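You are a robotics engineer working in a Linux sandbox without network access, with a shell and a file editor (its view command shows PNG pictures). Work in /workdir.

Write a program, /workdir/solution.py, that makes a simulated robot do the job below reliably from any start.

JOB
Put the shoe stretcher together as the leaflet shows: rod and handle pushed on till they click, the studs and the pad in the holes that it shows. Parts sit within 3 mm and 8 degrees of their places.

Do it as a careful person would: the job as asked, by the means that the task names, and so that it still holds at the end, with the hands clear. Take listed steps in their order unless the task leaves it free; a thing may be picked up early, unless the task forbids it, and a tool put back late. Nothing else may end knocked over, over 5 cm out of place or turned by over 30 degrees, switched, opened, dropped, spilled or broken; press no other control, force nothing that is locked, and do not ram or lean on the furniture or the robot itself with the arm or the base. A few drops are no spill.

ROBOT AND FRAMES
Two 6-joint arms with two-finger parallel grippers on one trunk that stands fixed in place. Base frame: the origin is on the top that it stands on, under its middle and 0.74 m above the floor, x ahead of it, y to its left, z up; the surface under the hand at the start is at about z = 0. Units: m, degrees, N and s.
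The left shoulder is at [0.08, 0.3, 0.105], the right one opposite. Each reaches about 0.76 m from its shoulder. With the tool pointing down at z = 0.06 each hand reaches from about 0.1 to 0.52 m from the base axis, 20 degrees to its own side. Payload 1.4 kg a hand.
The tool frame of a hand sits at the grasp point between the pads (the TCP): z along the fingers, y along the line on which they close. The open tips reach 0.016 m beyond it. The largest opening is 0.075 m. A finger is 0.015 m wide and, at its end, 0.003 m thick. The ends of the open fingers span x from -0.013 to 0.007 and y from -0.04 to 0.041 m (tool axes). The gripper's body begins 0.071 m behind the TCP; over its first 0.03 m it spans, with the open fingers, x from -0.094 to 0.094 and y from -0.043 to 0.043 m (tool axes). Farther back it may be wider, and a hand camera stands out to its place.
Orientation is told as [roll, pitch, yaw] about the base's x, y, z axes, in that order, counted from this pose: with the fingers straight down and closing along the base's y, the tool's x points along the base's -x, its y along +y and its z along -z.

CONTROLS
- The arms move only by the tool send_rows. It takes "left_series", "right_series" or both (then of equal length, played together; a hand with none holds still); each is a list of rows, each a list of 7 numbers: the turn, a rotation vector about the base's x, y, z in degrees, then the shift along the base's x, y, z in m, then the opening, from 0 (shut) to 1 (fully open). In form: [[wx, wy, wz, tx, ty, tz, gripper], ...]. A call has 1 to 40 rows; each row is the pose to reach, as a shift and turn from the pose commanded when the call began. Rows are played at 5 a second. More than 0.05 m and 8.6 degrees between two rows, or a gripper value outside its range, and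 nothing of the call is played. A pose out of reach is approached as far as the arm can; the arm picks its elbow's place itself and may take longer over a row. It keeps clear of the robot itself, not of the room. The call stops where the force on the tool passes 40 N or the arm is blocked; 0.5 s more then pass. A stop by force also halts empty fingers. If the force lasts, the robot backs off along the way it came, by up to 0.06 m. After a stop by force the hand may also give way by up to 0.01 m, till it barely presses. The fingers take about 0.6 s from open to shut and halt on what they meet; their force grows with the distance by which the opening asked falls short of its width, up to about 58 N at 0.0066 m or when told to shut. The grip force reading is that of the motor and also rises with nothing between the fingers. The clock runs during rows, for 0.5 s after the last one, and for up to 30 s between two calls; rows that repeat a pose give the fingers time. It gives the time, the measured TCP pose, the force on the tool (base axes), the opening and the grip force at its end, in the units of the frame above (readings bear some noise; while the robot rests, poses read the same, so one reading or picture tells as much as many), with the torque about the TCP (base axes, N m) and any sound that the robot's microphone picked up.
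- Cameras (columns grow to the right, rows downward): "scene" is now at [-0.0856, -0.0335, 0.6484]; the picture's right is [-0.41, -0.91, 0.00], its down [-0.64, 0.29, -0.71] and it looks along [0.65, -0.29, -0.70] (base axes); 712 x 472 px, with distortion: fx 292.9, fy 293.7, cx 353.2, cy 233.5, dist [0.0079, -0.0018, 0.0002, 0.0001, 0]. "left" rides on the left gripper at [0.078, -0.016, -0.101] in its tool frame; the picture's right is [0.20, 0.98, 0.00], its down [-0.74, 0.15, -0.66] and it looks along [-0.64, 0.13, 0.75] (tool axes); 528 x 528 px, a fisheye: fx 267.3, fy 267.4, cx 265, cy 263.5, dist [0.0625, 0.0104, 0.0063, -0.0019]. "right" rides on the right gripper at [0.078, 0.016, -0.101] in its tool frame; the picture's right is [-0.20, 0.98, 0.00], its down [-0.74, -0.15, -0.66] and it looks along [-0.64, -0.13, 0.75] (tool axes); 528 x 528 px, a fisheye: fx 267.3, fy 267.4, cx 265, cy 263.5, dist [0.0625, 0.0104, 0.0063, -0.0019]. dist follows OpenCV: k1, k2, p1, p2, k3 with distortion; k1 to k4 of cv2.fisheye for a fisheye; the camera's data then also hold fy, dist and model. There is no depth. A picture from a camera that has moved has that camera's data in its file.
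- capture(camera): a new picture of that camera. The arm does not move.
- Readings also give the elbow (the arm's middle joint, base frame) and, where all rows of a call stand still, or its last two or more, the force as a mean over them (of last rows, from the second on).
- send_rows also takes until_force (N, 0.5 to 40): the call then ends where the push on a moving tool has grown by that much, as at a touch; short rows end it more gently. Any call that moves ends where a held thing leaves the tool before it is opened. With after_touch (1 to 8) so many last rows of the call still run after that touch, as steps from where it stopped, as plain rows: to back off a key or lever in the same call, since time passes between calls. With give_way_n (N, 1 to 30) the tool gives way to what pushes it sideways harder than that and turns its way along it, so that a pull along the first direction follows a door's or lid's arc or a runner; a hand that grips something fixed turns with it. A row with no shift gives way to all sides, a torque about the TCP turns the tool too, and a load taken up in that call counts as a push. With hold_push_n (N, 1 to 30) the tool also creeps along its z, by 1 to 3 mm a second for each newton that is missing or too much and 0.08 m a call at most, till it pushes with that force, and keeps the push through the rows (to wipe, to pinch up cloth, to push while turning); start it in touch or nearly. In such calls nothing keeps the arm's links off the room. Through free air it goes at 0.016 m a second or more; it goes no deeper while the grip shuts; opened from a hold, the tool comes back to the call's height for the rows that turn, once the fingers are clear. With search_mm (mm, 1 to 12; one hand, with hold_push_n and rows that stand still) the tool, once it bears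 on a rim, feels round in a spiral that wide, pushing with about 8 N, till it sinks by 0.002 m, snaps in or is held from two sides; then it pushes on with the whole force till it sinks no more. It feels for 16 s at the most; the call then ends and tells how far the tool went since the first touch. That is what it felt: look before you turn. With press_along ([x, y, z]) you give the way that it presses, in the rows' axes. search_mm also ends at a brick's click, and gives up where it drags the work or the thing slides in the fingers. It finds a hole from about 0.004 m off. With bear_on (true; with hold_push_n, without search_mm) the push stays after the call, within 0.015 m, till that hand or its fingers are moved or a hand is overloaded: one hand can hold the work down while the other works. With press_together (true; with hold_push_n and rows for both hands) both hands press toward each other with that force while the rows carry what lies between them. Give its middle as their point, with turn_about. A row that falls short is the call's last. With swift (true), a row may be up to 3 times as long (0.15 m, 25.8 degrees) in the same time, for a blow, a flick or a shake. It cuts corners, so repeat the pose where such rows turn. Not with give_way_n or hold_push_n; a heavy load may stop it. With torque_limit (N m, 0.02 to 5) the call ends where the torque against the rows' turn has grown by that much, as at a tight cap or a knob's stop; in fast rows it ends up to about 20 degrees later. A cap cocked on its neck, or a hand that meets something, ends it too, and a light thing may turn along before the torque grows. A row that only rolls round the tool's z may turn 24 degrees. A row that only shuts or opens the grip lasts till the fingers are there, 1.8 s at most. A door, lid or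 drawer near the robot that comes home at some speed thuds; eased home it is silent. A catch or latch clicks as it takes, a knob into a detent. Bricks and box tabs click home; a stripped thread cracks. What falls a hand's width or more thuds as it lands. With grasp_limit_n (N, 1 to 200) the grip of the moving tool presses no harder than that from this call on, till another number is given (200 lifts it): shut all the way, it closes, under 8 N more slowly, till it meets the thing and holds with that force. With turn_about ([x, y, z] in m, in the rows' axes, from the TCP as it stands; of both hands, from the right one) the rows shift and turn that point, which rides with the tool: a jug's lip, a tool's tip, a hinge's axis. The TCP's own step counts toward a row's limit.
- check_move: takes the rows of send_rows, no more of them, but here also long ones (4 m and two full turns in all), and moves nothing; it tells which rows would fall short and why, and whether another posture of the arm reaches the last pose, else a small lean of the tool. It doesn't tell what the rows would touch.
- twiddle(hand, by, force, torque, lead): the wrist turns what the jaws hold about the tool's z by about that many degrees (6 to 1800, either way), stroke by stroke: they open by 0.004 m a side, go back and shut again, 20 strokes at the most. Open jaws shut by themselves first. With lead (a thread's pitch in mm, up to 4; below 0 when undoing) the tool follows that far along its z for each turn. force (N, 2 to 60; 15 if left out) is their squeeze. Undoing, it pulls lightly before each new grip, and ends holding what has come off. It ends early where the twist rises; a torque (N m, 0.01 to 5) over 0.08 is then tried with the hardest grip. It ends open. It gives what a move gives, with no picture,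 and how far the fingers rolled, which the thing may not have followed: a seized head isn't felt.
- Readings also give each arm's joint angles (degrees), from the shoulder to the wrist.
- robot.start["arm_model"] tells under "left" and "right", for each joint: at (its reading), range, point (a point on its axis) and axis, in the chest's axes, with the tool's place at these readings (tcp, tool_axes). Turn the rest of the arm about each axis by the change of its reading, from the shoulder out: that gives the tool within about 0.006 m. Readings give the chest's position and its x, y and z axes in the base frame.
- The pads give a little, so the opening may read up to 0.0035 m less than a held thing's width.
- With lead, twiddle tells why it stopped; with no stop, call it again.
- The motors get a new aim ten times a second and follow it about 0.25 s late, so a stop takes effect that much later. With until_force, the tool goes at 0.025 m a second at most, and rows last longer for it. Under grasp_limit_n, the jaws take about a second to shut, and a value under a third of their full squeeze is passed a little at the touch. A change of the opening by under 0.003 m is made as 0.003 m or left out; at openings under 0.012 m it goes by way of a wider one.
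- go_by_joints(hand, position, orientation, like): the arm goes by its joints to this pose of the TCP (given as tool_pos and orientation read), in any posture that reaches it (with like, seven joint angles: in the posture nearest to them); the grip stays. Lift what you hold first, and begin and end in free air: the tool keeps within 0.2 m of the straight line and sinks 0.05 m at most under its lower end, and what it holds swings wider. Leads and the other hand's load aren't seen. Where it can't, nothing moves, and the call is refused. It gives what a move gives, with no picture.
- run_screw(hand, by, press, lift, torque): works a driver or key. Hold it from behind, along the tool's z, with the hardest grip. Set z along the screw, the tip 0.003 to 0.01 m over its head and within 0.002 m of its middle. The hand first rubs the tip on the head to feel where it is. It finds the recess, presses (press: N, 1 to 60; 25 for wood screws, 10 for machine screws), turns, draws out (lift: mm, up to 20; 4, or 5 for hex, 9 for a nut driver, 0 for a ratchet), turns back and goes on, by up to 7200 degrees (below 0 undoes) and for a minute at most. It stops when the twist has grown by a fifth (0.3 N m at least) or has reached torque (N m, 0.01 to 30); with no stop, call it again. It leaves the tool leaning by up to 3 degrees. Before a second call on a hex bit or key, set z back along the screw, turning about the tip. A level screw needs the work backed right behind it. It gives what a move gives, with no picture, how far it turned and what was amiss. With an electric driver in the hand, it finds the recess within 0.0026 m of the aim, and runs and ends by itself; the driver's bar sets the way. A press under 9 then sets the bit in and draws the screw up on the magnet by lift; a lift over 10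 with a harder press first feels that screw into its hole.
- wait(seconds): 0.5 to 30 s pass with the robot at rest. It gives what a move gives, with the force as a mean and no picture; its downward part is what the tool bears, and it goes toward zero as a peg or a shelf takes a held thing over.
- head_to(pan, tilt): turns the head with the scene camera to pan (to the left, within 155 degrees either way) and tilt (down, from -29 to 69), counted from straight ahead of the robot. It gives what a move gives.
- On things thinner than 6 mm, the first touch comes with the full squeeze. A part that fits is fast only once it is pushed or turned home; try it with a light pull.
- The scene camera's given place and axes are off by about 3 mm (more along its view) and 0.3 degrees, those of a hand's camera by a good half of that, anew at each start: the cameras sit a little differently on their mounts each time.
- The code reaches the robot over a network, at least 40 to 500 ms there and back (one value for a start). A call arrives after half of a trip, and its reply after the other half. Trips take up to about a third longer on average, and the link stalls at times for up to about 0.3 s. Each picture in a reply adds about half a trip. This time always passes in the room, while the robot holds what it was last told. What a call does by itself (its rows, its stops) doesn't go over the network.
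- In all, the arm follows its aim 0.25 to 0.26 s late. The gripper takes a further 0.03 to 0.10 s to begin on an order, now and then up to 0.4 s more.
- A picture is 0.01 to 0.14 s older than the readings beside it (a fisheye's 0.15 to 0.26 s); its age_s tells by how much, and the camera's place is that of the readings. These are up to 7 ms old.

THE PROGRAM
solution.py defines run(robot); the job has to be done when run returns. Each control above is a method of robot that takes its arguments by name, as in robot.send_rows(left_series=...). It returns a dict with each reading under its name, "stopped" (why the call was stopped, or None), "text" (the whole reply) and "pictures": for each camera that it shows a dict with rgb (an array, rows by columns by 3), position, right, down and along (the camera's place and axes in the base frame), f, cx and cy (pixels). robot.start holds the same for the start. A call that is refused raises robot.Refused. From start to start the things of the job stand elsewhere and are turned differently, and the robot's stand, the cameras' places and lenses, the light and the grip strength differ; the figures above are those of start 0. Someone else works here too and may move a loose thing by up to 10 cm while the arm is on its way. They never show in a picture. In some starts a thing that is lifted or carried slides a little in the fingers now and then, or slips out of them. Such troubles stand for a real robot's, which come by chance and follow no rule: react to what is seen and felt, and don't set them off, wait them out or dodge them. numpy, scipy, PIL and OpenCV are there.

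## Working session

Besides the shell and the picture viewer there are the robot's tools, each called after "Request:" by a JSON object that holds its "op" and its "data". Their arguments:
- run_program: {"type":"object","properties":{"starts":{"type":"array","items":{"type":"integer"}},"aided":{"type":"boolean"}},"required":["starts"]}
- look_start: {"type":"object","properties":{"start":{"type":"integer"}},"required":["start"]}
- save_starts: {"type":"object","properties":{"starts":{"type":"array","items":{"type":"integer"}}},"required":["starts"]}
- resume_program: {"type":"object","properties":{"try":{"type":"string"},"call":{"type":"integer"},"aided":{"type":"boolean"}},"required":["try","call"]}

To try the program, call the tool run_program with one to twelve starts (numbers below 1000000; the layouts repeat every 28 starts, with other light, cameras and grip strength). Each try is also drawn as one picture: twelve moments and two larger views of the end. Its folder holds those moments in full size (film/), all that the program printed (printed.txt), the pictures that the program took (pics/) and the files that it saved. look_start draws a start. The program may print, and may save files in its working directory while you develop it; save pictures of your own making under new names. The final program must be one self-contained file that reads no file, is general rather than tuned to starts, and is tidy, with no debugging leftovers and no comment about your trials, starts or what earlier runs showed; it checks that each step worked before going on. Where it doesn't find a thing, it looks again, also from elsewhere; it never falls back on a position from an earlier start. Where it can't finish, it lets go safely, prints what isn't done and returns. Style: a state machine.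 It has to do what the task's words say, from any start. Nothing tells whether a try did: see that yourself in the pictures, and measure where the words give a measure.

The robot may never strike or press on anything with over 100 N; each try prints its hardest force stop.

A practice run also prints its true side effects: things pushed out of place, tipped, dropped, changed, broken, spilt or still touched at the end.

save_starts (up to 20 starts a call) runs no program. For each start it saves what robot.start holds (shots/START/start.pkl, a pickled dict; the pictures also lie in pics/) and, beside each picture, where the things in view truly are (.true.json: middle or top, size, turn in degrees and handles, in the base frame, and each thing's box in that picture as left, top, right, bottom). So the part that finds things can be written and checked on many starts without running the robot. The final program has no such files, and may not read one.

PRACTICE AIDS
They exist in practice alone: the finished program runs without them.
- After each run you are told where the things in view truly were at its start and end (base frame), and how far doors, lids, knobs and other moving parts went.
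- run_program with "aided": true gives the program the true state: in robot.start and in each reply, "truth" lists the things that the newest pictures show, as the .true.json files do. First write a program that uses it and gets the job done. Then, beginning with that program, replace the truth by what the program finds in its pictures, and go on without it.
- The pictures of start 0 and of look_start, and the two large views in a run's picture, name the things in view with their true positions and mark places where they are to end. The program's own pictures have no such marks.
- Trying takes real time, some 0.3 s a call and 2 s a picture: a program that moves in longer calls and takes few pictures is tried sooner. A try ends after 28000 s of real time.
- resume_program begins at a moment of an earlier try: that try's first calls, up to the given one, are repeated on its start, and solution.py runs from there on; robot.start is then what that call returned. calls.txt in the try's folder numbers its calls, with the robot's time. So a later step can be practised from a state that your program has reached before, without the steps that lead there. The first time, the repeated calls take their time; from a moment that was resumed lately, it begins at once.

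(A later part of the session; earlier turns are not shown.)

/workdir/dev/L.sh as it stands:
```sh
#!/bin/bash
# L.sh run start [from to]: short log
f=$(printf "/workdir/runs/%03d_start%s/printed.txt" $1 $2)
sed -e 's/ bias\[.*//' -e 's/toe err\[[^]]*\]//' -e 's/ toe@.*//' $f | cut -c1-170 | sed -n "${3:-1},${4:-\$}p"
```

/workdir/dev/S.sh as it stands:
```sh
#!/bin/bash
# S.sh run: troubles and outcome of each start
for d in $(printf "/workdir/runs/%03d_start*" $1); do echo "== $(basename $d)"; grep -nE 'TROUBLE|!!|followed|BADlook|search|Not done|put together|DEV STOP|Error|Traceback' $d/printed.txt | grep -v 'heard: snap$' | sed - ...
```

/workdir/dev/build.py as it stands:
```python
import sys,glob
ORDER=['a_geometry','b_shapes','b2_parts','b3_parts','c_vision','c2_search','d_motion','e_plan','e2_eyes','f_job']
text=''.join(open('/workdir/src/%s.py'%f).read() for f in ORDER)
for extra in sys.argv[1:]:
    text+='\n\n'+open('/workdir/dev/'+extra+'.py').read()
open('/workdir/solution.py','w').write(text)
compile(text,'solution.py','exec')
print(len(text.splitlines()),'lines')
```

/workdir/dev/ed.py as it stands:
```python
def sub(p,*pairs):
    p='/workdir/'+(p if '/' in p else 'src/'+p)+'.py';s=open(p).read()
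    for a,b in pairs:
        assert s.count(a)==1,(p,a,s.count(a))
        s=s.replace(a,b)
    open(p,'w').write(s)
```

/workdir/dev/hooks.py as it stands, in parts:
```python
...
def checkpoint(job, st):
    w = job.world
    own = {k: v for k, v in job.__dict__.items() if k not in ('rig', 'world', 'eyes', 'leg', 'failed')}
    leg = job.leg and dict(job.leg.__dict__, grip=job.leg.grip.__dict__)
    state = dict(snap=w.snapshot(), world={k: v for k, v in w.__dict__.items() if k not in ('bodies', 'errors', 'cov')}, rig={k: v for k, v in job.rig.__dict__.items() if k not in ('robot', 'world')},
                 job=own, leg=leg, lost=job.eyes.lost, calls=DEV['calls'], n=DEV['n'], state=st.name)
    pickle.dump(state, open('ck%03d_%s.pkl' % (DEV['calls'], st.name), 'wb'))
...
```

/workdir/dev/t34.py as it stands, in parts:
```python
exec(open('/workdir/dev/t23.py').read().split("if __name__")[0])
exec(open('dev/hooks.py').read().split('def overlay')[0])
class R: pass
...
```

Request:
{"op": "run_program", "data": {"starts": [300,333,363,376,406,424], "aided": true}}

```text
start 300: the program crashed; ended at 525 s after 208 calls; force stops 0; side effects: none; picture: runs/028_start300/film.png
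truly, at the start (base frame, m): stretcher toe block middle [0.256, 0.09, 0.031], turned 173.0 degrees; length spacer middle [0.535, -0.049, 0.035], turned 0.0 degrees; stretcher heel block middle [0.684, 0.166, 0.032], turned 76.0 degrees; bunion stud middle [0.14, -0.07, 0.032], turned 0.0 degrees; bunion stud middle [0.188, -0.07, 0.032], turned 0.0 degrees; bunion stud middle [0.236, -0.07, 0.032], turned 0.0 degrees; instep pad middle [0.165, -0.01, 0.032], turned 0.0 degrees; stretcher rod middle [0.385, -0.049, 0.033], turned -90.0 degrees; stretcher handle middle [0.639, -0.025, 0.034], turned -179.0 degrees; shoe stretcher leaflet middle [0.402, 0.342, 0.133], turned -2.0 degrees; shoe stretcher project board middle [0.4, 0.05, 0.005], turned 0.0 degrees; parts rack middle [0.4, -0.04, 0.021], turned 0.0 degrees
truly, at the end (base frame, m): stretcher toe block middle [0.249, 0.09, 0.031], turned 179.0 degrees; length spacer middle [0.353, 0.089, 0.032], turned 0.0 degrees; stretcher heel block middle [0.613, -0.186, 0.039], turned 26.0 degrees; bunion stud middle [0.14, -0.07, 0.032], turned 0.0 degrees; bunion stud middle [0.188, -0.07, 0.032], turned 0.0 degrees; bunion stud middle [0.236, -0.07, 0.032], turned 0.0 degrees; instep pad middle [0.165, -0.01, 0.032], turned 0.0 degrees; stretcher rod middle [0.375, 0.089, 0.033], turned 90.0 degrees; stretcher handle middle [0.65, -0.025, 0.03], turned -147.0 degrees; shoe stretcher project board middle [0.4, 0.05, 0.005], turned 0.0 degrees; shoe stretcher leaflet middle [0.402, 0.342, 0.133], turned -2.0 degrees; parts rack middle [0.4, -0.04, 0.021], turned 0.0 degrees
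0. ]
  look 62 [173] l heel 0.76/104 | heel err[8.9 -0. 0.4] toe err[7.2 3.1 0. ]
  look 63 [177] l rack 0.70/52 heel 0.79/70 handle 0.65/20 | heel err[9.3 0.6 0. ] toe err[7.3 3. 0. ] miss[-7.6 0.6 -60. ]
CHOOSE heel [call 177, 519 s, clock 444]
PLAN heel [call 177, 519 s, clock 444]
   plan cost 0.4
      left c 0.3 g 0.0 [20.  0.  2.] tilt 20 q [-26  26  90  67 -21 -89] at [-11.8  85.9] yaw 62
      left c 0.1 g 0.0 [20.  0.  2.] tilt 20 q [-33  22  96  48 -11 -31] at [-30.1  39.4] yaw -2
MAKE_ROOM heel [call 177, 519 s, clock 444]
TAKE heel [call 177, 519 s, clock 444]
  look 64 [181] l heel 0.96/146 | heel err[7.8 0.2 0.4] toe err[7.3 0.8 -0. ] miss[-0.7 -4.2 -64. ]
  look 65 [183] l heel 0.97/99 | heel err[7.7 0.2 0.4] toe err[7.2 0.8 -0. ] miss[0.6 -4.3 -37.5]
  look 66 [185] l heel 0.95/112 | heel err[7.7 0.2 0.4] toe err[7.2 0.8 -0. ] miss[-1.1 -1.3 -19. ]
  look 67 [187] l heel 0.95/129 | heel err[7.6 0.1 0.4] toe err[7.2 0.7 -0. ] miss[-0. 0.7 -0.1]
  look 68 [190] l heel 0.98/103 | heel err[7.1 0.7 0.4] toe err[7.1 0.7 -0. ]
   closed 51.4 for 52.0
MAKE_ROOM heel [call 190, 541 s, clock 470]
  look 69 [196] r handle 0.60/20 | heel err[7.7 -2.1 -1.8] toe err[7.7 0.4 -0. ]
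  look 70 [198] r | heel err[7.8 -2.1 -1. ] toe err[7.7 0.5 -0. ]
  look 71 [200] r | heel err[7.8 -2.2 -1.2] toe err[7.7 0.5 -0. ]
  look 72 [202] r | heel err[7.8 -2.2 -1.3] toe err[7.7 0.5 -0. ]
  look 73 [205] r handle 0.67/21 | heel err[7.8 -2.4 -1.6] toe err[7.8 0.7 -0. ]
LINE_UP heel [call 205, 585 s, clock 509]
   [208] send_rows !! heard: thud | stopped in row 12 (left hand): the held thing left the tool; the commanded pose is now the measured one
  TROUBLE stopped in row 12 (left hand): the held thing left the tool; the commanded pose is now the measured one
Traceback (most recent call last):
  File "solution.py", line 2608, in run
    state = job.step(state)
  File "solution.py", line 2568, in step
    checkpoint(self, state)
    ~~~~~~~~~~^^^^^^^^^^^^^
  File "solution.py", line 2586, in checkpoint
    pickle.dump(state, open('ck%03d_%s.pkl' % (DEV['calls'], st.name), 'wb'))
    ~~~~~~~~~~~^^^^^^^^^^^^^^^^^^^^^^^^^^^^^^^^^^^^^^^^^^^^^^^^^^^^^^^^^^^^^^
_pickle.PicklingError: Can't pickle <class '<run_path>.Trouble'>: import of module '<run_path>' failed

start 333: the program crashed; ended at 807 s after 320 calls; force stops 0; side effects: ss board is still touched; ss handle is still touched; picture: runs/028_start333/film.png
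truly, at the start (base frame, m): stretcher toe block middle [0.256, 0.09, 0.031], turned 172.0 degrees; length spacer middle [0.535, -0.049, 0.035], turned 0.0 degrees; stretcher heel block middle [0.687, 0.126, 0.032], turned 128.0 degrees; bunion stud middle [0.14, -0.07, 0.032], turned 0.0 degrees; bunion stud middle [0.188, -0.07, 0.032], turned 0.0 degrees; bunion stud middle [0.236, -0.07, 0.032], turned 0.0 degrees; instep pad middle [0.165, -0.01, 0.032], turned 0.0 degrees; stretcher rod middle [0.385, -0.049, 0.033], turned -90.0 degrees; stretcher handle middle [0.639, -0.025, 0.034], turned 174.0 degrees; shoe stretcher leaflet middle [0.407, 0.343, 0.133], turned -1.0 degrees; shoe stretcher project board middle [0.4, 0.05, 0.005], turned 0.0 degrees; parts rack middle [0.4, -0.04, 0.021], turned 0.0 degrees
truly, at the end (base frame, m): stretcher toe block middle [0.249, 0.09, 0.031], turned -180.0 degrees; length spacer middle [0.351, 0.091, 0.032], turned 0.0 degrees; stretcher heel block middle [0.399, 0.091, 0.032], turned 0.0 degrees; bunion stud middle [0.115, -0.069, 0.032], turned 0.0 degrees; bunion stud middle [0.163, -0.069, 0.032], turned 0.0 degrees; bunion stud middle [0.211, -0.069, 0.032], turned 0.0 degrees; instep pad middle [0.14, -0.009, 0.032], turned 0.0 degrees; stretcher handle middle [0.468, 0.093, 0.038], turned 163.0 degrees; shoe stretcher project board middle [0.4, 0.05, 0.005], turned 0.0 degrees; parts rack middle [0.374, -0.04, 0.021], turned 0.0 degrees; shoe stretcher leaflet middle [0.407, 0.343, 0.133], turned -1.0 degrees
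 r heel 0.73/89 handle 0.87/15 | handle err[6.4 -2.1 -0.2] toe err[6.1 -2.6 0. ] miss[-2.2 -1.7 -66.2]
  look 105 [299] r rod 0.41/16 handle 0.94/16 | handle err[6.3 -2.1 -0.3] toe err[6.2 -2.6 0. ] miss[-2.3 -1. -35.9]
  look 106 [301] r rod 0.41/11 spacer 0.65/27 | handle err[6.3 -2.1 -0.3] toe err[6.2 -2.6 0. ] miss[3.6 1.2 -16. ]
  look 107 [303] r spacer 0.65/29 | handle err[6.4 -2.1 -0.3] toe err[6.3 -2.6 0. ] miss[-1.2 -0.1 -1.5]
  look 108 [305] r | handle err[6.4 -2.1 -0.3] toe err[6.3 -2.6 0. ] miss[-1.4 -0.2 -0.3]
  look 109 [308] r heel 0.67/88 handle 0.82/17 | handle err[6.9 -2.1 -1.1] toe err[6.3 -2.6 0. ]
   closed 52.9 for 53.6
MAKE_ROOM handle [call 308, 871 s, clock 780]
LINE_UP handle [call 308, 871 s, clock 780]
   followed handle [ 4.6 -0.6  0.9 -1.4  1.2  1.3]
  look 110 [311] r rack 0.62/38 handle 0.87/92 | handle err[8.8 -2.8 -0.7] toe err[6.4 -2.6 0. ] off[33.8 4.4 21.9] tilt[-3.2 1.5] toe@[-74.8 40.5] 0.6 bias[-0. -0.1 0. 0.1 -0. -0.1]
   exert l 3deg [-5.5  2.8 -4.2] F [ 0.2 -0.4  9.4]
  look 111 [314] r rack 0.36/15 | handle err[8.2 -3. -0.4] toe err[5.5 -2.7 0. ] off[31.9 -2.1 -2.4] tilt[-0.1 -0.2] toe@[-75.6 40.5] 0.7 bias[-0.1 -0.2 -0.3 0.1 -0.1 0.1]
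  look 112 [316] r rack 0.65/27 | handle err[8.7 -2.5 -0.7] toe err[5.9 -2.6 0. ] off[24.1 -0.4 -1.6] tilt[0. -0.3] toe@[-75.2 40.5] 0.7 bias[-0.1 -0.2 -0.3 -0. -0. 0.1]
  look 113 [318] r rack 0.59/21 | handle err[8.1 -2.9 -0.5] toe err[5.7 -2.7 0. ] off[25.7 0. 1.5] tilt[-0.1 0. ] toe@[-75.4 40.6] 0.7 bias[-0.1 -0.2 -0.2 -0.1 0. 0.1]
  look 114 [320] r rack 0.58/21 handle 0.11/18 LOST['handle'] | handle err[8.2 -2.5 -1.1] toe err[5.9 -2.7 0. ] off[25.6 0.3 3.9] tilt[0.1 0. ] toe@[-75.2 40.7] 0.8 bias[-0.1 -0.2 -0. -0.2 0.1 0.1]
  TROUBLE the handle is not where it was
Traceback (most recent call last):
  File "solution.py", line 2608, in run
    state = job.step(state)
  File "solution.py", line 2568, in step
    checkpoint(self, state)
    ~~~~~~~~~~^^^^^^^^^^^^^
  File "solution.py", line 2586, in checkpoint
    pickle.dump(state, open('ck%03d_%s.pkl' % (DEV['calls'], st.name), 'wb'))
    ~~~~~~~~~~~^^^^^^^^^^^^^^^^^^^^^^^^^^^^^^^^^^^^^^^^^^^^^^^^^^^^^^^^^^^^^^
_pickle.PicklingError: Can't pickle <class '<run_path>.Trouble'>: import of module '<run_path>' failed

start 363: the program crashed; ended at 764 s after 282 calls; force stops 0; side effects: none; picture: runs/028_start363/film.png
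truly, at the start (base frame, m): stretcher toe block middle [0.256, 0.09, 0.031], turned 172.0 degrees; length spacer middle [0.535, -0.049, 0.035], turned 0.0 degrees; stretcher heel block middle [0.673, 0.111, 0.032], turned 158.0 degrees; bunion stud middle [0.14, -0.07, 0.032], turned 0.0 degrees; bunion stud middle [0.188, -0.07, 0.032], turned 0.0 degrees; bunion stud middle [0.236, -0.07, 0.032], turned 0.0 degrees; instep pad middle [0.165, -0.01, 0.032], turned 0.0 degrees; stretcher rod middle [0.385, -0.049, 0.033], turned -90.0 degrees; stretcher handle middle [0.639, -0.025, 0.034], turned 174.0 degrees; shoe stretcher leaflet middle [0.388, 0.344, 0.133], turned -3.0 degrees; shoe stretcher project board middle [0.4, 0.05, 0.005], turned 0.0 degrees; parts rack middle [0.4, -0.04, 0.021], turned 0.0 degrees
truly, at the end (base frame, m): stretcher toe block middle [0.249, 0.089, 0.031], turned -179.0 degrees; length spacer middle [0.351, 0.092, 0.032], turned 2.0 degrees; stretcher heel block middle [0.398, 0.094, 0.032], turned 1.0 degrees; bunion stud middle [0.114, -0.069, 0.032], turned 0.0 degrees; bunion stud middle [0.162, -0.069, 0.032], turned 0.0 degrees; bunion stud middle [0.21, -0.069, 0.032], turned 0.0 degrees; instep pad middle [0.139, -0.009, 0.032], turned 0.0 degrees; stretcher rod middle [0.375, 0.093, 0.033], turned 92.0 degrees; stretcher handle middle [0.532, 0.08, 0.018], turned 120.0 degrees; shoe stretcher project board middle [0.4, 0.05, 0.005], turned 0.0 degrees; parts rack middle [0.373, -0.039, 0.021], turned 0.0 degrees; shoe stretcher leaflet middle [0.388, 0.344, 0.133], turned -3.0 degrees
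8  0.   0. ] tilt 25 q [-30  26  92  39 -12 -28] at [28.1 44.8] yaw 2
MAKE_ROOM handle [call 260, 873 s, clock 711]
TAKE handle [call 260, 873 s, clock 711]
  look 92 [263] r handle 1.00/82 | handle err[-2.7 1.1 -0.1] toe err[-3.2 0.7 0. ] miss[-2.2 -4.2 -63. ]
  look 93 [265] r handle 0.96/89 | handle err[-2.8 1. -0.1] toe err[-3.2 0.7 0. ] miss[0.9 1.8 -35.2]
  look 94 [267] r board 0.65/109 handle 0.95/98 | handle err[-2.7 1. -0.1] toe err[-3.2 0.7 0. ] miss[-2. 0.9 -18.3]
  look 95 [269] r handle 0.81/108 | handle err[-2.7 1. -0.1] toe err[-3.2 0.7 0. ] miss[-0.4 -0.4 -1.6]
  look 96 [271] r handle 0.75/89 | handle err[-2.7 1.1 -0.1] toe err[-3.2 0.7 0. ] miss[0.9 -0.9 -0.4]
  look 97 [274] r board 0.61/132 handle 0.87/90 | handle err[-3.1 1.8 -0. ] toe err[-3.2 0.7 0. ]
   closed 52.9 for 53.6
PLAN handle [call 274, 902 s, clock 741]
   plan cost 7.6
      right c 0.0 g 0.0 [25.8  0.   0. ] tilt 49 q [32 51 55 28 25 20] at [195.5 -76.6] yaw -0
      right c 0.8 g 0.0 [25.8  0.   0. ] tilt 50 q [42 45 75  9 10  5] at [115.9  21.9] yaw 30
      left c 0.8 g 0.5 [25.8  0.   0. ] tilt 40 q [-32  43  71  43 -34 -54] at [115.9  21.9] yaw 30
      left c 2.5 g 0.5 [25.8  0.   0. ] tilt 40 q [-34  17 110  17 -21 -27] at [28.2 44.8] yaw 2
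MAKE_ROOM handle [call 274, 903 s, clock 741]
PUT_DOWN handle [call 274, 903 s, clock 741]
  look 98 [276] r handle 0.88/91 | handle err[-3.3 1.1 -0.4] toe err[-3.4 0.6 0. ]
  look 99 [278] r heel 0.69/52 rod 0.56/26 handle 0.90/91 | handle err[-3.3 1.5 0.3] toe err[-3.4 0.6 0. ]
  look 100 [282] r handle 0.91/82 | handle err[-2.4 1.7 0.2] toe err[-3.5 0.7 0. ] miss[2.4 3.7 -54.5]
CHOOSE handle [call 282, 927 s, clock 763]
PLAN handle [call 282, 927 s, clock 763]
   plan cost inf
  TROUBLE the handle is out of reach
Traceback (most recent call last):
  File "solution.py", line 2608, in run
    state = job.step(state)
  File "solution.py", line 2568, in step
    checkpoint(self, state)
    ~~~~~~~~~~^^^^^^^^^^^^^
  File "solution.py", line 2586, in checkpoint
    pickle.dump(state, open('ck%03d_%s.pkl' % (DEV['calls'], st.name), 'wb'))
    ~~~~~~~~~~~^^^^^^^^^^^^^^^^^^^^^^^^^^^^^^^^^^^^^^^^^^^^^^^^^^^^^^^^^^^^^^
_pickle.PicklingError: Can't pickle <class '<run_path>.Trouble'>: import of module '<run_path>' failed

start 376: the program crashed; ended at 535 s after 221 calls; force stops 0; side effects: ss toe is still touched; picture: runs/028_start376/film.png
truly, at the start (base frame, m): stretcher toe block middle [0.356, 0.09, 0.031], turned 171.0 degrees; length spacer middle [0.635, -0.049, 0.035], turned 0.0 degrees; stretcher heel block middle [0.735, 0.09, 0.032], turned 0.0 degrees; bunion stud middle [0.24, -0.07, 0.032], turned 0.0 degrees; bunion stud middle [0.288, -0.07, 0.032], turned 0.0 degrees; bunion stud middle [0.336, -0.07, 0.032], turned 0.0 degrees; instep pad middle [0.265, -0.01, 0.032], turned 0.0 degrees; stretcher rod middle [0.485, -0.049, 0.033], turned -90.0 degrees; stretcher handle middle [0.739, -0.025, 0.034], turned 174.0 degrees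; shoe stretcher leaflet middle [0.544, 0.334, 0.133], turned 2.0 degrees; shoe stretcher project board middle [0.5, 0.05, 0.005], turned 0.0 degrees; parts rack middle [0.5, -0.04, 0.021], turned 0.0 degrees
truly, at the end (base frame, m): stretcher toe block middle [0.252, 0.088, 0.031], turned 179.0 degrees; length spacer middle [0.355, 0.089, 0.032], turned 0.0 degrees; stretcher heel block middle [0.402, 0.089, 0.032], turned 0.0 degrees; bunion stud middle [0.146, -0.073, 0.032], turned 1.0 degrees; bunion stud middle [0.194, -0.073, 0.032], turned 1.0 degrees; bunion stud middle [0.242, -0.072, 0.032], turned 1.0 degrees; instep pad middle [0.17, -0.013, 0.032], turned 1.0 degrees; stretcher handle middle [0.644, -0.02, 0.034], turned -135.0 degrees; shoe stretcher project board middle [0.404, 0.051, 0.005], turned 1.0 degrees; parts rack middle [0.405, -0.039, 0.021], turned 1.0 degrees; shoe stretcher leaflet middle [0.544, 0.334, 0.133], turned 2.0 degrees
0.1 0.8] tilt[0. -0.5] toe@[-74.3 39. ] -1.0 bias[-0.1 -0.4 -0.1 -0.4 -0.1 0.1]
  look 73 [207] l heel 0.97/122 rod 0.64/66 | heel err[0.7 -1. 0.4] toe err[1.7 -2.8 -0. ] off[80.7 0.9 2.6] tilt[-0.1 -0.4] toe@[-74.4 38.9] -1.1 bias[-0.1 -0.3 -0.3 -0.3 -0.1 -0. ]
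  look 74 [209] l heel 0.97/124 rod 0.62/68 | heel err[1.3 -0.3 0.3] toe err[2.2 -2.7 -0. ] off[81.7 -0.5 3.3] tilt[-0. 0.] toe@[-73.8 39. ] -1.1 bias[-0.1 -0.3 -0.4 -0.3 -0.2 0. ]
ENGAGE heel [call 209, 662 s, clock 505]
  look 75 [211] l heel 0.89/120 rod 0.34/61 | heel err[1. -1.1 -0.3] toe err[1.9 -1.3 -0. ] off[64.8 -0.4 0.7] tilt[-0.2 -0.1] toe@[-74.2 39.2] -1.1 bias[-0.1 -0.3 -0.4 -0.3 -0.2 0. ]
SEAT heel [call 211, 675 s, clock 511]
  look 76 [213] l heel 0.93/98 | heel err[1.7 -1.4 0.1] toe err[1.8 -2.1 -0. ] off[33.6 -0.5 0.1] tilt[-0.2 0.1] toe@[-74.2 39. ] -0.7 bias[-0.1 -0.3 -0.4 -0.3 -0.2 0. ]
  look 77 [215] l heel 0.92/86 | heel err[1.5 -1.8 0. ] toe err[1.7 -1.5 -0. ] off[1.5 -0.4 0.8] tilt[0. 0.6] toe@[-75.2 39.7] -0.7 bias[-0.1 -0.3 -0.4 -0.3 -0.2 0. ]
   exert l 8deg [-4.2 -0.6 -1.5] F [ 7.6  0.  -0.6] r 3deg [ 3.  -0.6  0.1] F [-6.5  1.7  9.3]
   exert l 0deg [3.  0.9 1.5] F [ 2.  -0.9 -1.3] r 0deg [-1.1  0.5  1.5] F [-0.5  0.8 -1. ]
  look 78 [218] l heel 0.94/85 | heel err[1.1 -1.6 0.3] toe err[1.6 -1.6 -0. ] off[0.2 -0.4 0.9] tilt[-0.4 0.7] toe@[-75.3 39.9] -0.4 bias[-0.1 -0.3 -0.4 -0.3 -0.2 0. ]
LET_GO heel [call 218, 716 s, clock 530]
CHECK heel [call 220, 723 s, clock 534]
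  look 79 [221] l heel 0.95/95 | heel err[2.3 -1.8 0. ] toe err[2.2 -1.7 -0. ] off[0.8 -0.2 0. ] tilt[-0. -0.] toe@[-74.6 39.5] -0.6 bias[-0.1 -0.3 -0.4 -0.3 -0.2 0. ]
CHOOSE heel [call 221, 725 s, clock 534]
DRAW_RACK handle [call 221, 725 s, clock 534]
  TROUBLE no free way for the left hand
Traceback (most recent call last):
  File "solution.py", line 2608, in run
    state = job.step(state)
  File "solution.py", line 2568, in step
    checkpoint(self, state)
    ~~~~~~~~~~^^^^^^^^^^^^^
  File "solution.py", line 2586, in checkpoint
    pickle.dump(state, open('ck%03d_%s.pkl' % (DEV['calls'], st.name), 'wb'))
    ~~~~~~~~~~~^^^^^^^^^^^^^^^^^^^^^^^^^^^^^^^^^^^^^^^^^^^^^^^^^^^^^^^^^^^^^^
_pickle.PicklingError: Can't pickle <class '<run_path>.Trouble'>: import of module '<run_path>' failed

start 406: the program crashed; ended at 805 s after 354 calls; force stops 0; side effects: ss stud2 is still touched; picture: runs/028_start406/film.png
truly, at the start (base frame, m): stretcher toe block middle [0.338, 0.073, 0.031], turned 165.0 degrees; length spacer middle [0.598, -0.099, 0.035], turned -7.0 degrees; stretcher heel block middle [0.738, 0.081, 0.032], turned 165.0 degrees; bunion stud middle [0.204, -0.071, 0.032], turned -7.0 degrees; bunion stud middle [0.251, -0.077, 0.032], turned -7.0 degrees; bunion stud middle [0.299, -0.083, 0.032], turned -7.0 degrees; instep pad middle [0.236, -0.015, 0.032], turned -7.0 degrees; stretcher rod middle [0.45, -0.081, 0.033], turned -97.0 degrees; stretcher handle middle [0.704, -0.087, 0.034], turned 167.0 degrees; shoe stretcher leaflet middle [0.533, 0.334, 0.133], turned 0.0 degrees; shoe stretcher project board middle [0.476, 0.016, 0.005], turned -7.0 degrees; parts rack middle [0.465, -0.073, 0.021], turned -7.0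 degrees
truly, at the end (base frame, m): stretcher toe block middle [0.237, 0.09, 0.031], turned 171.0 degrees; length spacer middle [0.339, 0.077, 0.032], turned -8.0 degrees; stretcher heel block middle [0.386, 0.071, 0.032], turned -8.0 degrees; bunion stud middle [0.114, -0.06, 0.032], turned -7.0 degrees; bunion stud middle [0.161, -0.065, 0.032], turned -7.0 degrees; bunion stud middle [0.199, 0.113, 0.037], turned 143.0 degrees; instep pad middle [0.145, -0.003, 0.032], turned -7.0 degrees; shoe stretcher project board middle [0.386, 0.029, 0.005], turned -7.0 degrees; parts rack middle [0.375, -0.06, 0.021], turned -7.0 degrees; shoe stretcher leaflet middle [0.533, 0.334, 0.133], turned 0.0 degrees
-164.5 -117.9] yaw 149
      left c 0.0 g 0.0 [3.7 0.  0. ] tilt 0 q [-49   1 119  58   1 -29] at [-195.3   62.2] yaw 2
MAKE_ROOM stud1 [call 323, 959 s, clock 730]
TAKE stud1 [call 329, 986 s, clock 748]
  look 112 [334] l stud1 1.00/30 | stud1 err[-1.6 -0.6 -0.6] toe err[-1.6 0.1 0. ] miss[-1.1 -0.5 -63.2]
  look 113 [336] l stud1 1.00/33 | stud1 err[-1.6 -0.7 -0.6] toe err[-1.8 -0. 0. ] miss[-1.2 -0.5 -34.2]
  look 114 [338] l stud1 1.00/34 | stud1 err[-1.6 -0.8 -0.6] toe err[-1.9 -0.1 0. ] miss[0.2 -0.8 -18. ]
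  look 115 [340] l stud1 0.95/39 | stud1 err[-1.7 -0.9 -0.6] toe err[-2. -0.3 0. ] miss[0.5 -0.7 0.5]
  look 116 [343] l stud1 0.79/24 | stud1 err[-2. -0.5 -0.9] toe err[-2. -0.3 0. ]
   closed 14.5 for 16.0
MAKE_ROOM stud1 [call 343, 1015 s, clock 779]
LINE_UP stud1 [call 343, 1015 s, clock 779]
  look 117 [346] l stud1 0.54/24 | stud1 err[-1.7 -1. -1.7] toe err[-2. -0.2 0. ] off[49.9 -1.8 -1. ] tilt[0.2 1.7] toe@[-78.5 43. ] -1.1 bias[-0.1 -0. -0.1 -0.1 -0. -0. ]
  look 118 [348] l stud1 0.50/24 | stud1 err[-1.6 -1.3 -1.2] toe err[-2.2 -0.2 0. ] off[24.3 -0.9 -2.1] tilt[0.3 0.1] toe@[-78.6 43. ] -1.1 bias[-0.2 -0.1 0.2 0. -0.2 -0.1]
  look 119 [350] l stud1 0.48/23 | stud1 err[-2. -0.9 -2. ] toe err[-2.3 -0.3 0. ] off[17.6 1.3 0.4] tilt[-0.3 0.1] toe@[-78.6 42.9] -1.1 bias[-0.1 -0. 0. 0. -0.1 -0. ]
  look 120 [352] l stud1 0.52/23 | stud1 err[-2.1 -1.2 -1.8] toe err[-2.3 -0.3 0. ] off[17.8 -0. 0.4] tilt[-0.2 -0.2] toe@[-78.6 42.9] -1.1 bias[-0.1 -0.1 0.1 -0.1 -0.1 0.1]
ENGAGE stud1 [call 352, 1039 s, clock 800]
  look 121 [354] l stud1 0.39/18 LOST['stud1'] | stud1 err[-2.5 -0.9 -1.8] toe err[-2.6 -0.2 0. ] off[-0.3 0.3 -0.5] tilt[-0.1 0.1] toe@[-78.8 42.9] -1.2 bias[-0.1 -0.1 0.1 -0.1 -0.1 0.1]
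  TROUBLE the stud1 is not where it was
Traceback (most recent call last):
  File "solution.py", line 2608, in run
    state = job.step(state)
  File "solution.py", line 2568, in step
    checkpoint(self, state)
    ~~~~~~~~~~^^^^^^^^^^^^^
  File "solution.py", line 2586, in checkpoint
    pickle.dump(state, open('ck%03d_%s.pkl' % (DEV['calls'], st.name), 'wb'))
    ~~~~~~~~~~~^^^^^^^^^^^^^^^^^^^^^^^^^^^^^^^^^^^^^^^^^^^^^^^^^^^^^^^^^^^^^^
_pickle.PicklingError: Can't pickle <class '<run_path>.Trouble'>: import of module '<run_path>' failed

start 424: the program ran to its end; ended at 1121 s after 479 calls; force stops 0; side effects: none; picture: runs/028_start424/film.png
truly, at the start (base frame, m): stretcher toe block middle [0.356, 0.09, 0.031], turned 172.0 degrees; length spacer middle [0.635, -0.049, 0.035], turned 0.0 degrees; stretcher heel block middle [0.724, 0.117, 0.032], turned -45.0 degrees; bunion stud middle [0.24, -0.07, 0.032], turned 0.0 degrees; bunion stud middle [0.288, -0.07, 0.032], turned 0.0 degrees; bunion stud middle [0.336, -0.07, 0.032], turned 0.0 degrees; instep pad middle [0.265, -0.01, 0.032], turned 0.0 degrees; stretcher rod middle [0.485, -0.049, 0.033], turned -90.0 degrees; stretcher handle middle [0.739, -0.025, 0.034], turned 174.0 degrees; shoe stretcher leaflet middle [0.439, 0.338, 0.133], turned -2.0 degrees; shoe stretcher project board middle [0.5, 0.05, 0.005], turned 0.0 degrees; parts rack middle [0.5, -0.04, 0.021], turned 0.0 degrees
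truly, at the end (base frame, m): stretcher toe block middle [0.346, 0.09, 0.031], turned 179.0 degrees; length spacer middle [0.449, 0.089, 0.032], turned -1.0 degrees; stretcher heel block middle [0.496, 0.088, 0.032], turned -1.0 degrees; bunion stud middle [0.355, 0.107, 0.043], turned -61.0 degrees; bunion stud middle [0.33, 0.074, 0.039], turned -17.0 degrees; bunion stud middle [0.306, 0.108, 0.036], turned 165.0 degrees; instep pad middle [0.382, 0.089, 0.049], turned -49.0 degrees; stretcher handle middle [0.543, 0.088, 0.033], turned -96.0 degrees; shoe stretcher leaflet middle [0.439, 0.338, 0.133], turned -2.0 degrees
.3 0. ] toe@[-76.7 39.5] -1.2 bias[-0.2 -0. -0.1 0. -0. -0.1]
CHOOSE pad [call 438, 1384 s, clock 1028]
INSPECT toe [call 438, 1384 s, clock 1028]
  look 155 [440] l toe 0.98/99
   final {'rod': [0.0001, -0.0001, -0.0001], 'spacer': [0.0005, -0.0002, -0.0006], 'heel': [0.0005, 0.0, 0.0004], 'handle': [0.0, -0.0001, 0.0001], 'stud1': [0.0003, 0.0005, -0.0], 'stud2': [0.0005, 0.0004, -0.0], 'stud3': [0.0006, 0.0002, 0.0004], 'pad': [0.0011, -0.0001, 0.0]}
RETURN_BOARD toe [call 440, 1388 s, clock 1032]
  look 156 [443] l
  look 157 [445] l
  look 158 [449] r
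  look 159 [451] r
   tips z 0.0058 0.0055   exert l 24deg [ -1.2 -12.5   0.8] F [-4.3 24.2  1.1] r 23deg [ 1.5 14.9  2.4] F [ -2.  -23.    1.7]
   tips z 0.0058 0.0056   exert l 23deg [ 0.8 -0.1  0. ] F [-2.  23.7  1.9] r 23deg [ 0.5 -0.5  0.1] F [ -6.2 -23.4  -1.2]
   tips z 0.0058 0.0059   exert l 23deg [ 0.3 -0.  -0. ] F [-9.1 23.9  0. ] r 22deg [ 0.3 -0.1  0.3] F [ -6.2 -23.8   1. ]
   tips z 0.0065 0.006   exert l 23deg [ 0.5 -0.1  0.7] F [-8.6 24.   0.7] r 22deg [ 0.5 -0.3  0.2] F [ -7.4 -24.5  -1.2]
   tips z 0.0065 0.0063   exert l 22deg [ 7.3 -1.4 -0.2] F [-7.1 23.2 -1.7] r 24deg [ 6.2 -1.1  0.1] F [ -6.3 -21.7   2.2]
   tips z 0.0066 0.0063   exert l 22deg [ 7.7 -0.4  0.1] F [-7.2 23.5 -1.8] r 23deg [ 6.9 -0.2 -0.1] F [-10.4 -27.2  -1. ]
   tips z 0.0065 0.0063   exert l 22deg [ 7.5  0.1 -0.1] F [-7.1 23.  -0.9] r 23deg [ 7.   0.3 -0.1] F [ -7.5 -23.6  -1.8]
   tips z 0.0064 0.0064   exert l 23deg [10.4 -0.8 -0.1] F [-7.1 21.9 -2.8] r 23deg [ 9.5 -0.5  0.1] F [ -4.5 -22.9  -2.7]
   tips z 0.0066 0.0065   exert l 23deg [10.7  0.1  0.1] F [-6.2 21.9 -2.6] r 23deg [10.7  0.6 -0. ] F [-10.6 -24.6  -2.6]
   tips z 0.0067 0.0068   exert l 23deg [13.4  0.4  0.1] F [-6.7 22.5 -3.7] r 22deg [13.9  1.   0.2] F [ -5.6 -21.5  -2.5]
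   tips z 0.0066 0.0065   exert l 23deg [14.7  0.  -0.1] F [-6.6 21.7 -3.7] r 22deg [14.8  0.7 -0.3] F [ -8.3 -23.3  -2.7]
   tips z 0.0068 0.0064   exert l 23deg [14.9 -1.1  0.1] F [-6.4 22.  -3.4] r 22deg [15.  -0.2 -0.1] F [ -7.2 -22.9  -3.1]
   tips z 0.007 0.0065   exert l 23deg [14.5 -0.1  0.2] F [-6.7 22.7 -2.2] r 22deg [14.8  0.4  0.1] F [ -7.9 -23.7  -3.6]
   tips z 0.0053 0.0039   exert l 0deg [-0.4  8.1 -1.6] F [2.8 0.6 1.9] r 0deg [-1.7 -9.4 -2.5] F [ 3.1 -0.3  0.9]
  look 160 [471] s toe 0.98/57
  look 161 [472] l
  look 162 [473] r
   drawn 1 [([0.499, 0.051, 0.005], 1.0)] [497.8  52.2]
FINISH toe [call 473, 1449 s, clock 1092]
The shoe stretcher is put together.
```

```bash
cd /workdir; cat > /tmp/e3.py <<'EOF'
exec(open('/workdir/dev/ed.py').read())
sub('dev/hooks',('''    leg = job.leg and dict(''','''    own['problem'] = str(own['problem'])
    leg = job.leg and dict('''))
EOF
python3 /tmp/e3.py; python3 dev/build.py hooks; dev/S.sh 28 150 10 | grep -v 'held thing left'; n=$(grep -n 'PLAN heel' runs/028_start300/printed.txt | head -1 | cut -d: -f1); dev/L.sh 28 300 $n $((n+30)) | cut -c1-140
```

```text
2609 lines
== 028_start300
14:  search heel True err[8.7 2.2 0.3] 7 [16] l | rod err[7.6 0.8 0.2] 
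169:Traceback (most recent call last):
182:_pickle.PicklingError: Can't pickle <class '<run_path>.Trouble'>: import of module '<run_path>' failed
spacer staged 1; heel staged 1; LINE_UP heel [call 205, 585 s, clock 509]
== 028_start333
14:  search heel True err[6.3 -2.2 -0.2] 7 [15] l | rod err[4.5 -1.7 -0.3] 
36:   followed rod [-2.8 -0.7  0.6  0.3 -0.3 -0.3]
146:   followed heel [ 7.9 -4.   3.2  2.5 -1.8 -6.9]
148:   followed heel [ 4.2 -2.6  2.6  1.3 -1.5 -3.8]
171:   followed heel [ 0.2  1.5  0.3  1.7 -0.   3.5]
220:   followed toe [ 0.   0.  -0.7 -2.3  2.7 -0. ]
249:   followed handle [ 4.6 -0.6  0.9 -1.4  1.2  1.3]
256:  TROUBLE the handle is not where it was
257:Traceback (most recent call last):
spacer staged 1; heel staged 1; handle staged 1; LINE_UP handle [call 308, 871 s, clock 780]
== 028_start363
14:  search heel True err[-2.3 4.3 -0.1] 7 [16] l spacer 0.72/18 | rod err[-2.1 2.1 0.1] 
147:   followed heel [ 0.2 -1.7  0.2 -0.9  0.1 -1.4]
223:  TROUBLE the handle is out of reach
224:Traceback (most recent call last):
237:_pickle.PicklingError: Can't pickle <class '<run_path>.Trouble'>: import of module '<run_path>' failed
spacer staged 1; heel staged 1; handle staged 1; PLAN handle [call 282, 927 s, clock 763]
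== 028_start376
14:  search heel True err[3.3 0. 0.4] 7 [15] l | rod err[2.3 -0.9 0.1] 
56:   followed rod [-1.7  3.2  1.5 -0.8 -0.2 -0.1]
181:  TROUBLE no free way for the left hand
182:Traceback (most recent call last):
195:_pickle.PicklingError: Can't pickle <class '<run_path>.Trouble'>: import of module '<run_path>' failed
spacer staged 1; DRAW_RACK handle [call 221, 725 s, clock 534]
== 028_start406
14:  search heel True err[-2.6 3.2 -0.4] 7 [15] l | rod err[-2.3 1.8 0. ] 
56:   followed rod [-0.3 -1.   0.5  0.6  0.1  3.7]
59:   followed rod [ 0.1  0.6  0.1 -0.8 -0.4  2.9]
274:  TROUBLE the stud1 is not where it was
275:Traceback (most recent call last):
288:_pickle.PicklingError: Can't pickle <class '<run_path>.Trouble'>: import of module '<run_path>' failed
spacer staged 1; heel staged 1; ENGAGE stud1 [call 352, 1039 s, clock 800]
== 028_start424
14:  search heel True err[-0.3 3.6 0.5] 7 [15] l | rod err[-1.2 3.5 -0. ] 
73:   [100] send_rows !! right hand out of reach, approached as far as the arm can: row 2 (row 2: the arm would meet the other arm; short by 0.006 m a
163:   followed handle [ 0.  -0.  -1.3 -3.3  1.9 -0. ]
171:   followed heel [ 0.4 -1.8  0.4 -0.1  0.1  0.6]
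272:   followed pad [ 0.   0.   0.5 -0.2 -1.2 -0. ]
292:   followed pad [ 0.   0.   1.5  0.8  2.  -0. ]
377:The shoe stretcher is put together.
stud3 engages 2; spacer staged 1; FINISH toe [call 473, 1449 s, clock 1092]
PLAN heel [call 151, 453 s, clock 376]
   plan cost 7.7
      left c 1.4 g 1.7 [27.2  0.  11. ] tilt 49 q [-12  56  51  27   0   0] at [279.3  89.7] yaw 77
      left c 1.3 g 1.7 [27.2  0.  11. ] tilt 50 q [-18  -4 138  -1   8   7] at [-13.6  86.4] yaw 60
      left c 0.2 g 0.0 [20.  0.  2.] tilt 20 q [-26  24  92  65 -20 -86] at [-13.6  86.4] yaw 60
      left c 0.1 g 0.0 [20.  0.  2.] tilt 20 q [-33  23  95  48 -11 -32] at [-29.1  39.6] yaw -0
MAKE_ROOM heel [call 151, 454 s, clock 376]
TAKE heel [call 157, 475 s, clock 403]
  look 56 [160] l heel 0.73/124 | heel err[9.2 1.2 0.3]  miss[-0.2 -1.8 -63.6]
  look 57 [162] l heel 0.74/87 | heel err[9.3 1.1 0.3]  miss[0.4 0.3 -35.1]
  look 58 [164] l heel 0.74/97 | heel err[9.2 1.1 0.3]  miss[-3.1 0.6 -19.2]
  look 59 [166] l heel 0.71/101 | heel err[9.2 1.1 0.3]  miss[0.2 1.1 0.2]
  look 60 [169] l heel 0.74/97 | heel err[8.4 0.4 0.3] 
   closed 54.0 for 54.5
PLAN heel [call 169, 495 s, clock 425]
   plan cost 4.7
      left c 0.0 g 0.0 [27.2  0.  11. ] tilt 48 q [-12  57  44  34  -1  -1] at [274.8  92.1] yaw 78
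      left c 1.3 g 0.0 [27.2  0.  11. ] tilt 51 q [-19  -4 139  -2   9   6] at [-13.6  86.4] yaw 60
      left c 0.2 g 0.0 [20.  0.  2.] tilt 20 q [-26  25  92  66 -21 -86] at [-13.6  86.4] yaw 60
      left c 0.1 g 0.0 [20.  0.  2.] tilt 20 q [-33  23  95  48 -11 -32] at [-29.2  39.7] yaw -0
MAKE_ROOM heel [call 169, 496 s, clock 425]
PUT_DOWN heel [call 169, 496 s, clock 425]
  look 61 [171] l rack 0.69/37 toe 0.71/24 heel 0.76/104 | heel err[8.7 -0.2 -0.2] 
  look 62 [173] l heel 0.76/104 | heel err[8.9 -0. 0.4] 
  look 63 [177] l rack 0.70/52 heel 0.79/70 handle 0.65/20 | heel err[9.3 0.6 0. ]  miss[-7.6 0.6 -60. ]
CHOOSE heel [call 177, 519 s, clock 444]
PLAN heel [call 177, 519 s, clock 444]
   plan cost 0.4
      left c 0.3 g 0.0 [20.  0.  2.] tilt 20 q [-26  26  90  67 -21 -89] at [-11.8  85.9] yaw 62
      left c 0.1 g 0.0 [20.  0.  2.] tilt 20 q [-33  22  96  48 -11 -31] at [-30.1  39.4] yaw -2
MAKE_ROOM heel [call 177, 519 s, clock 444]
```

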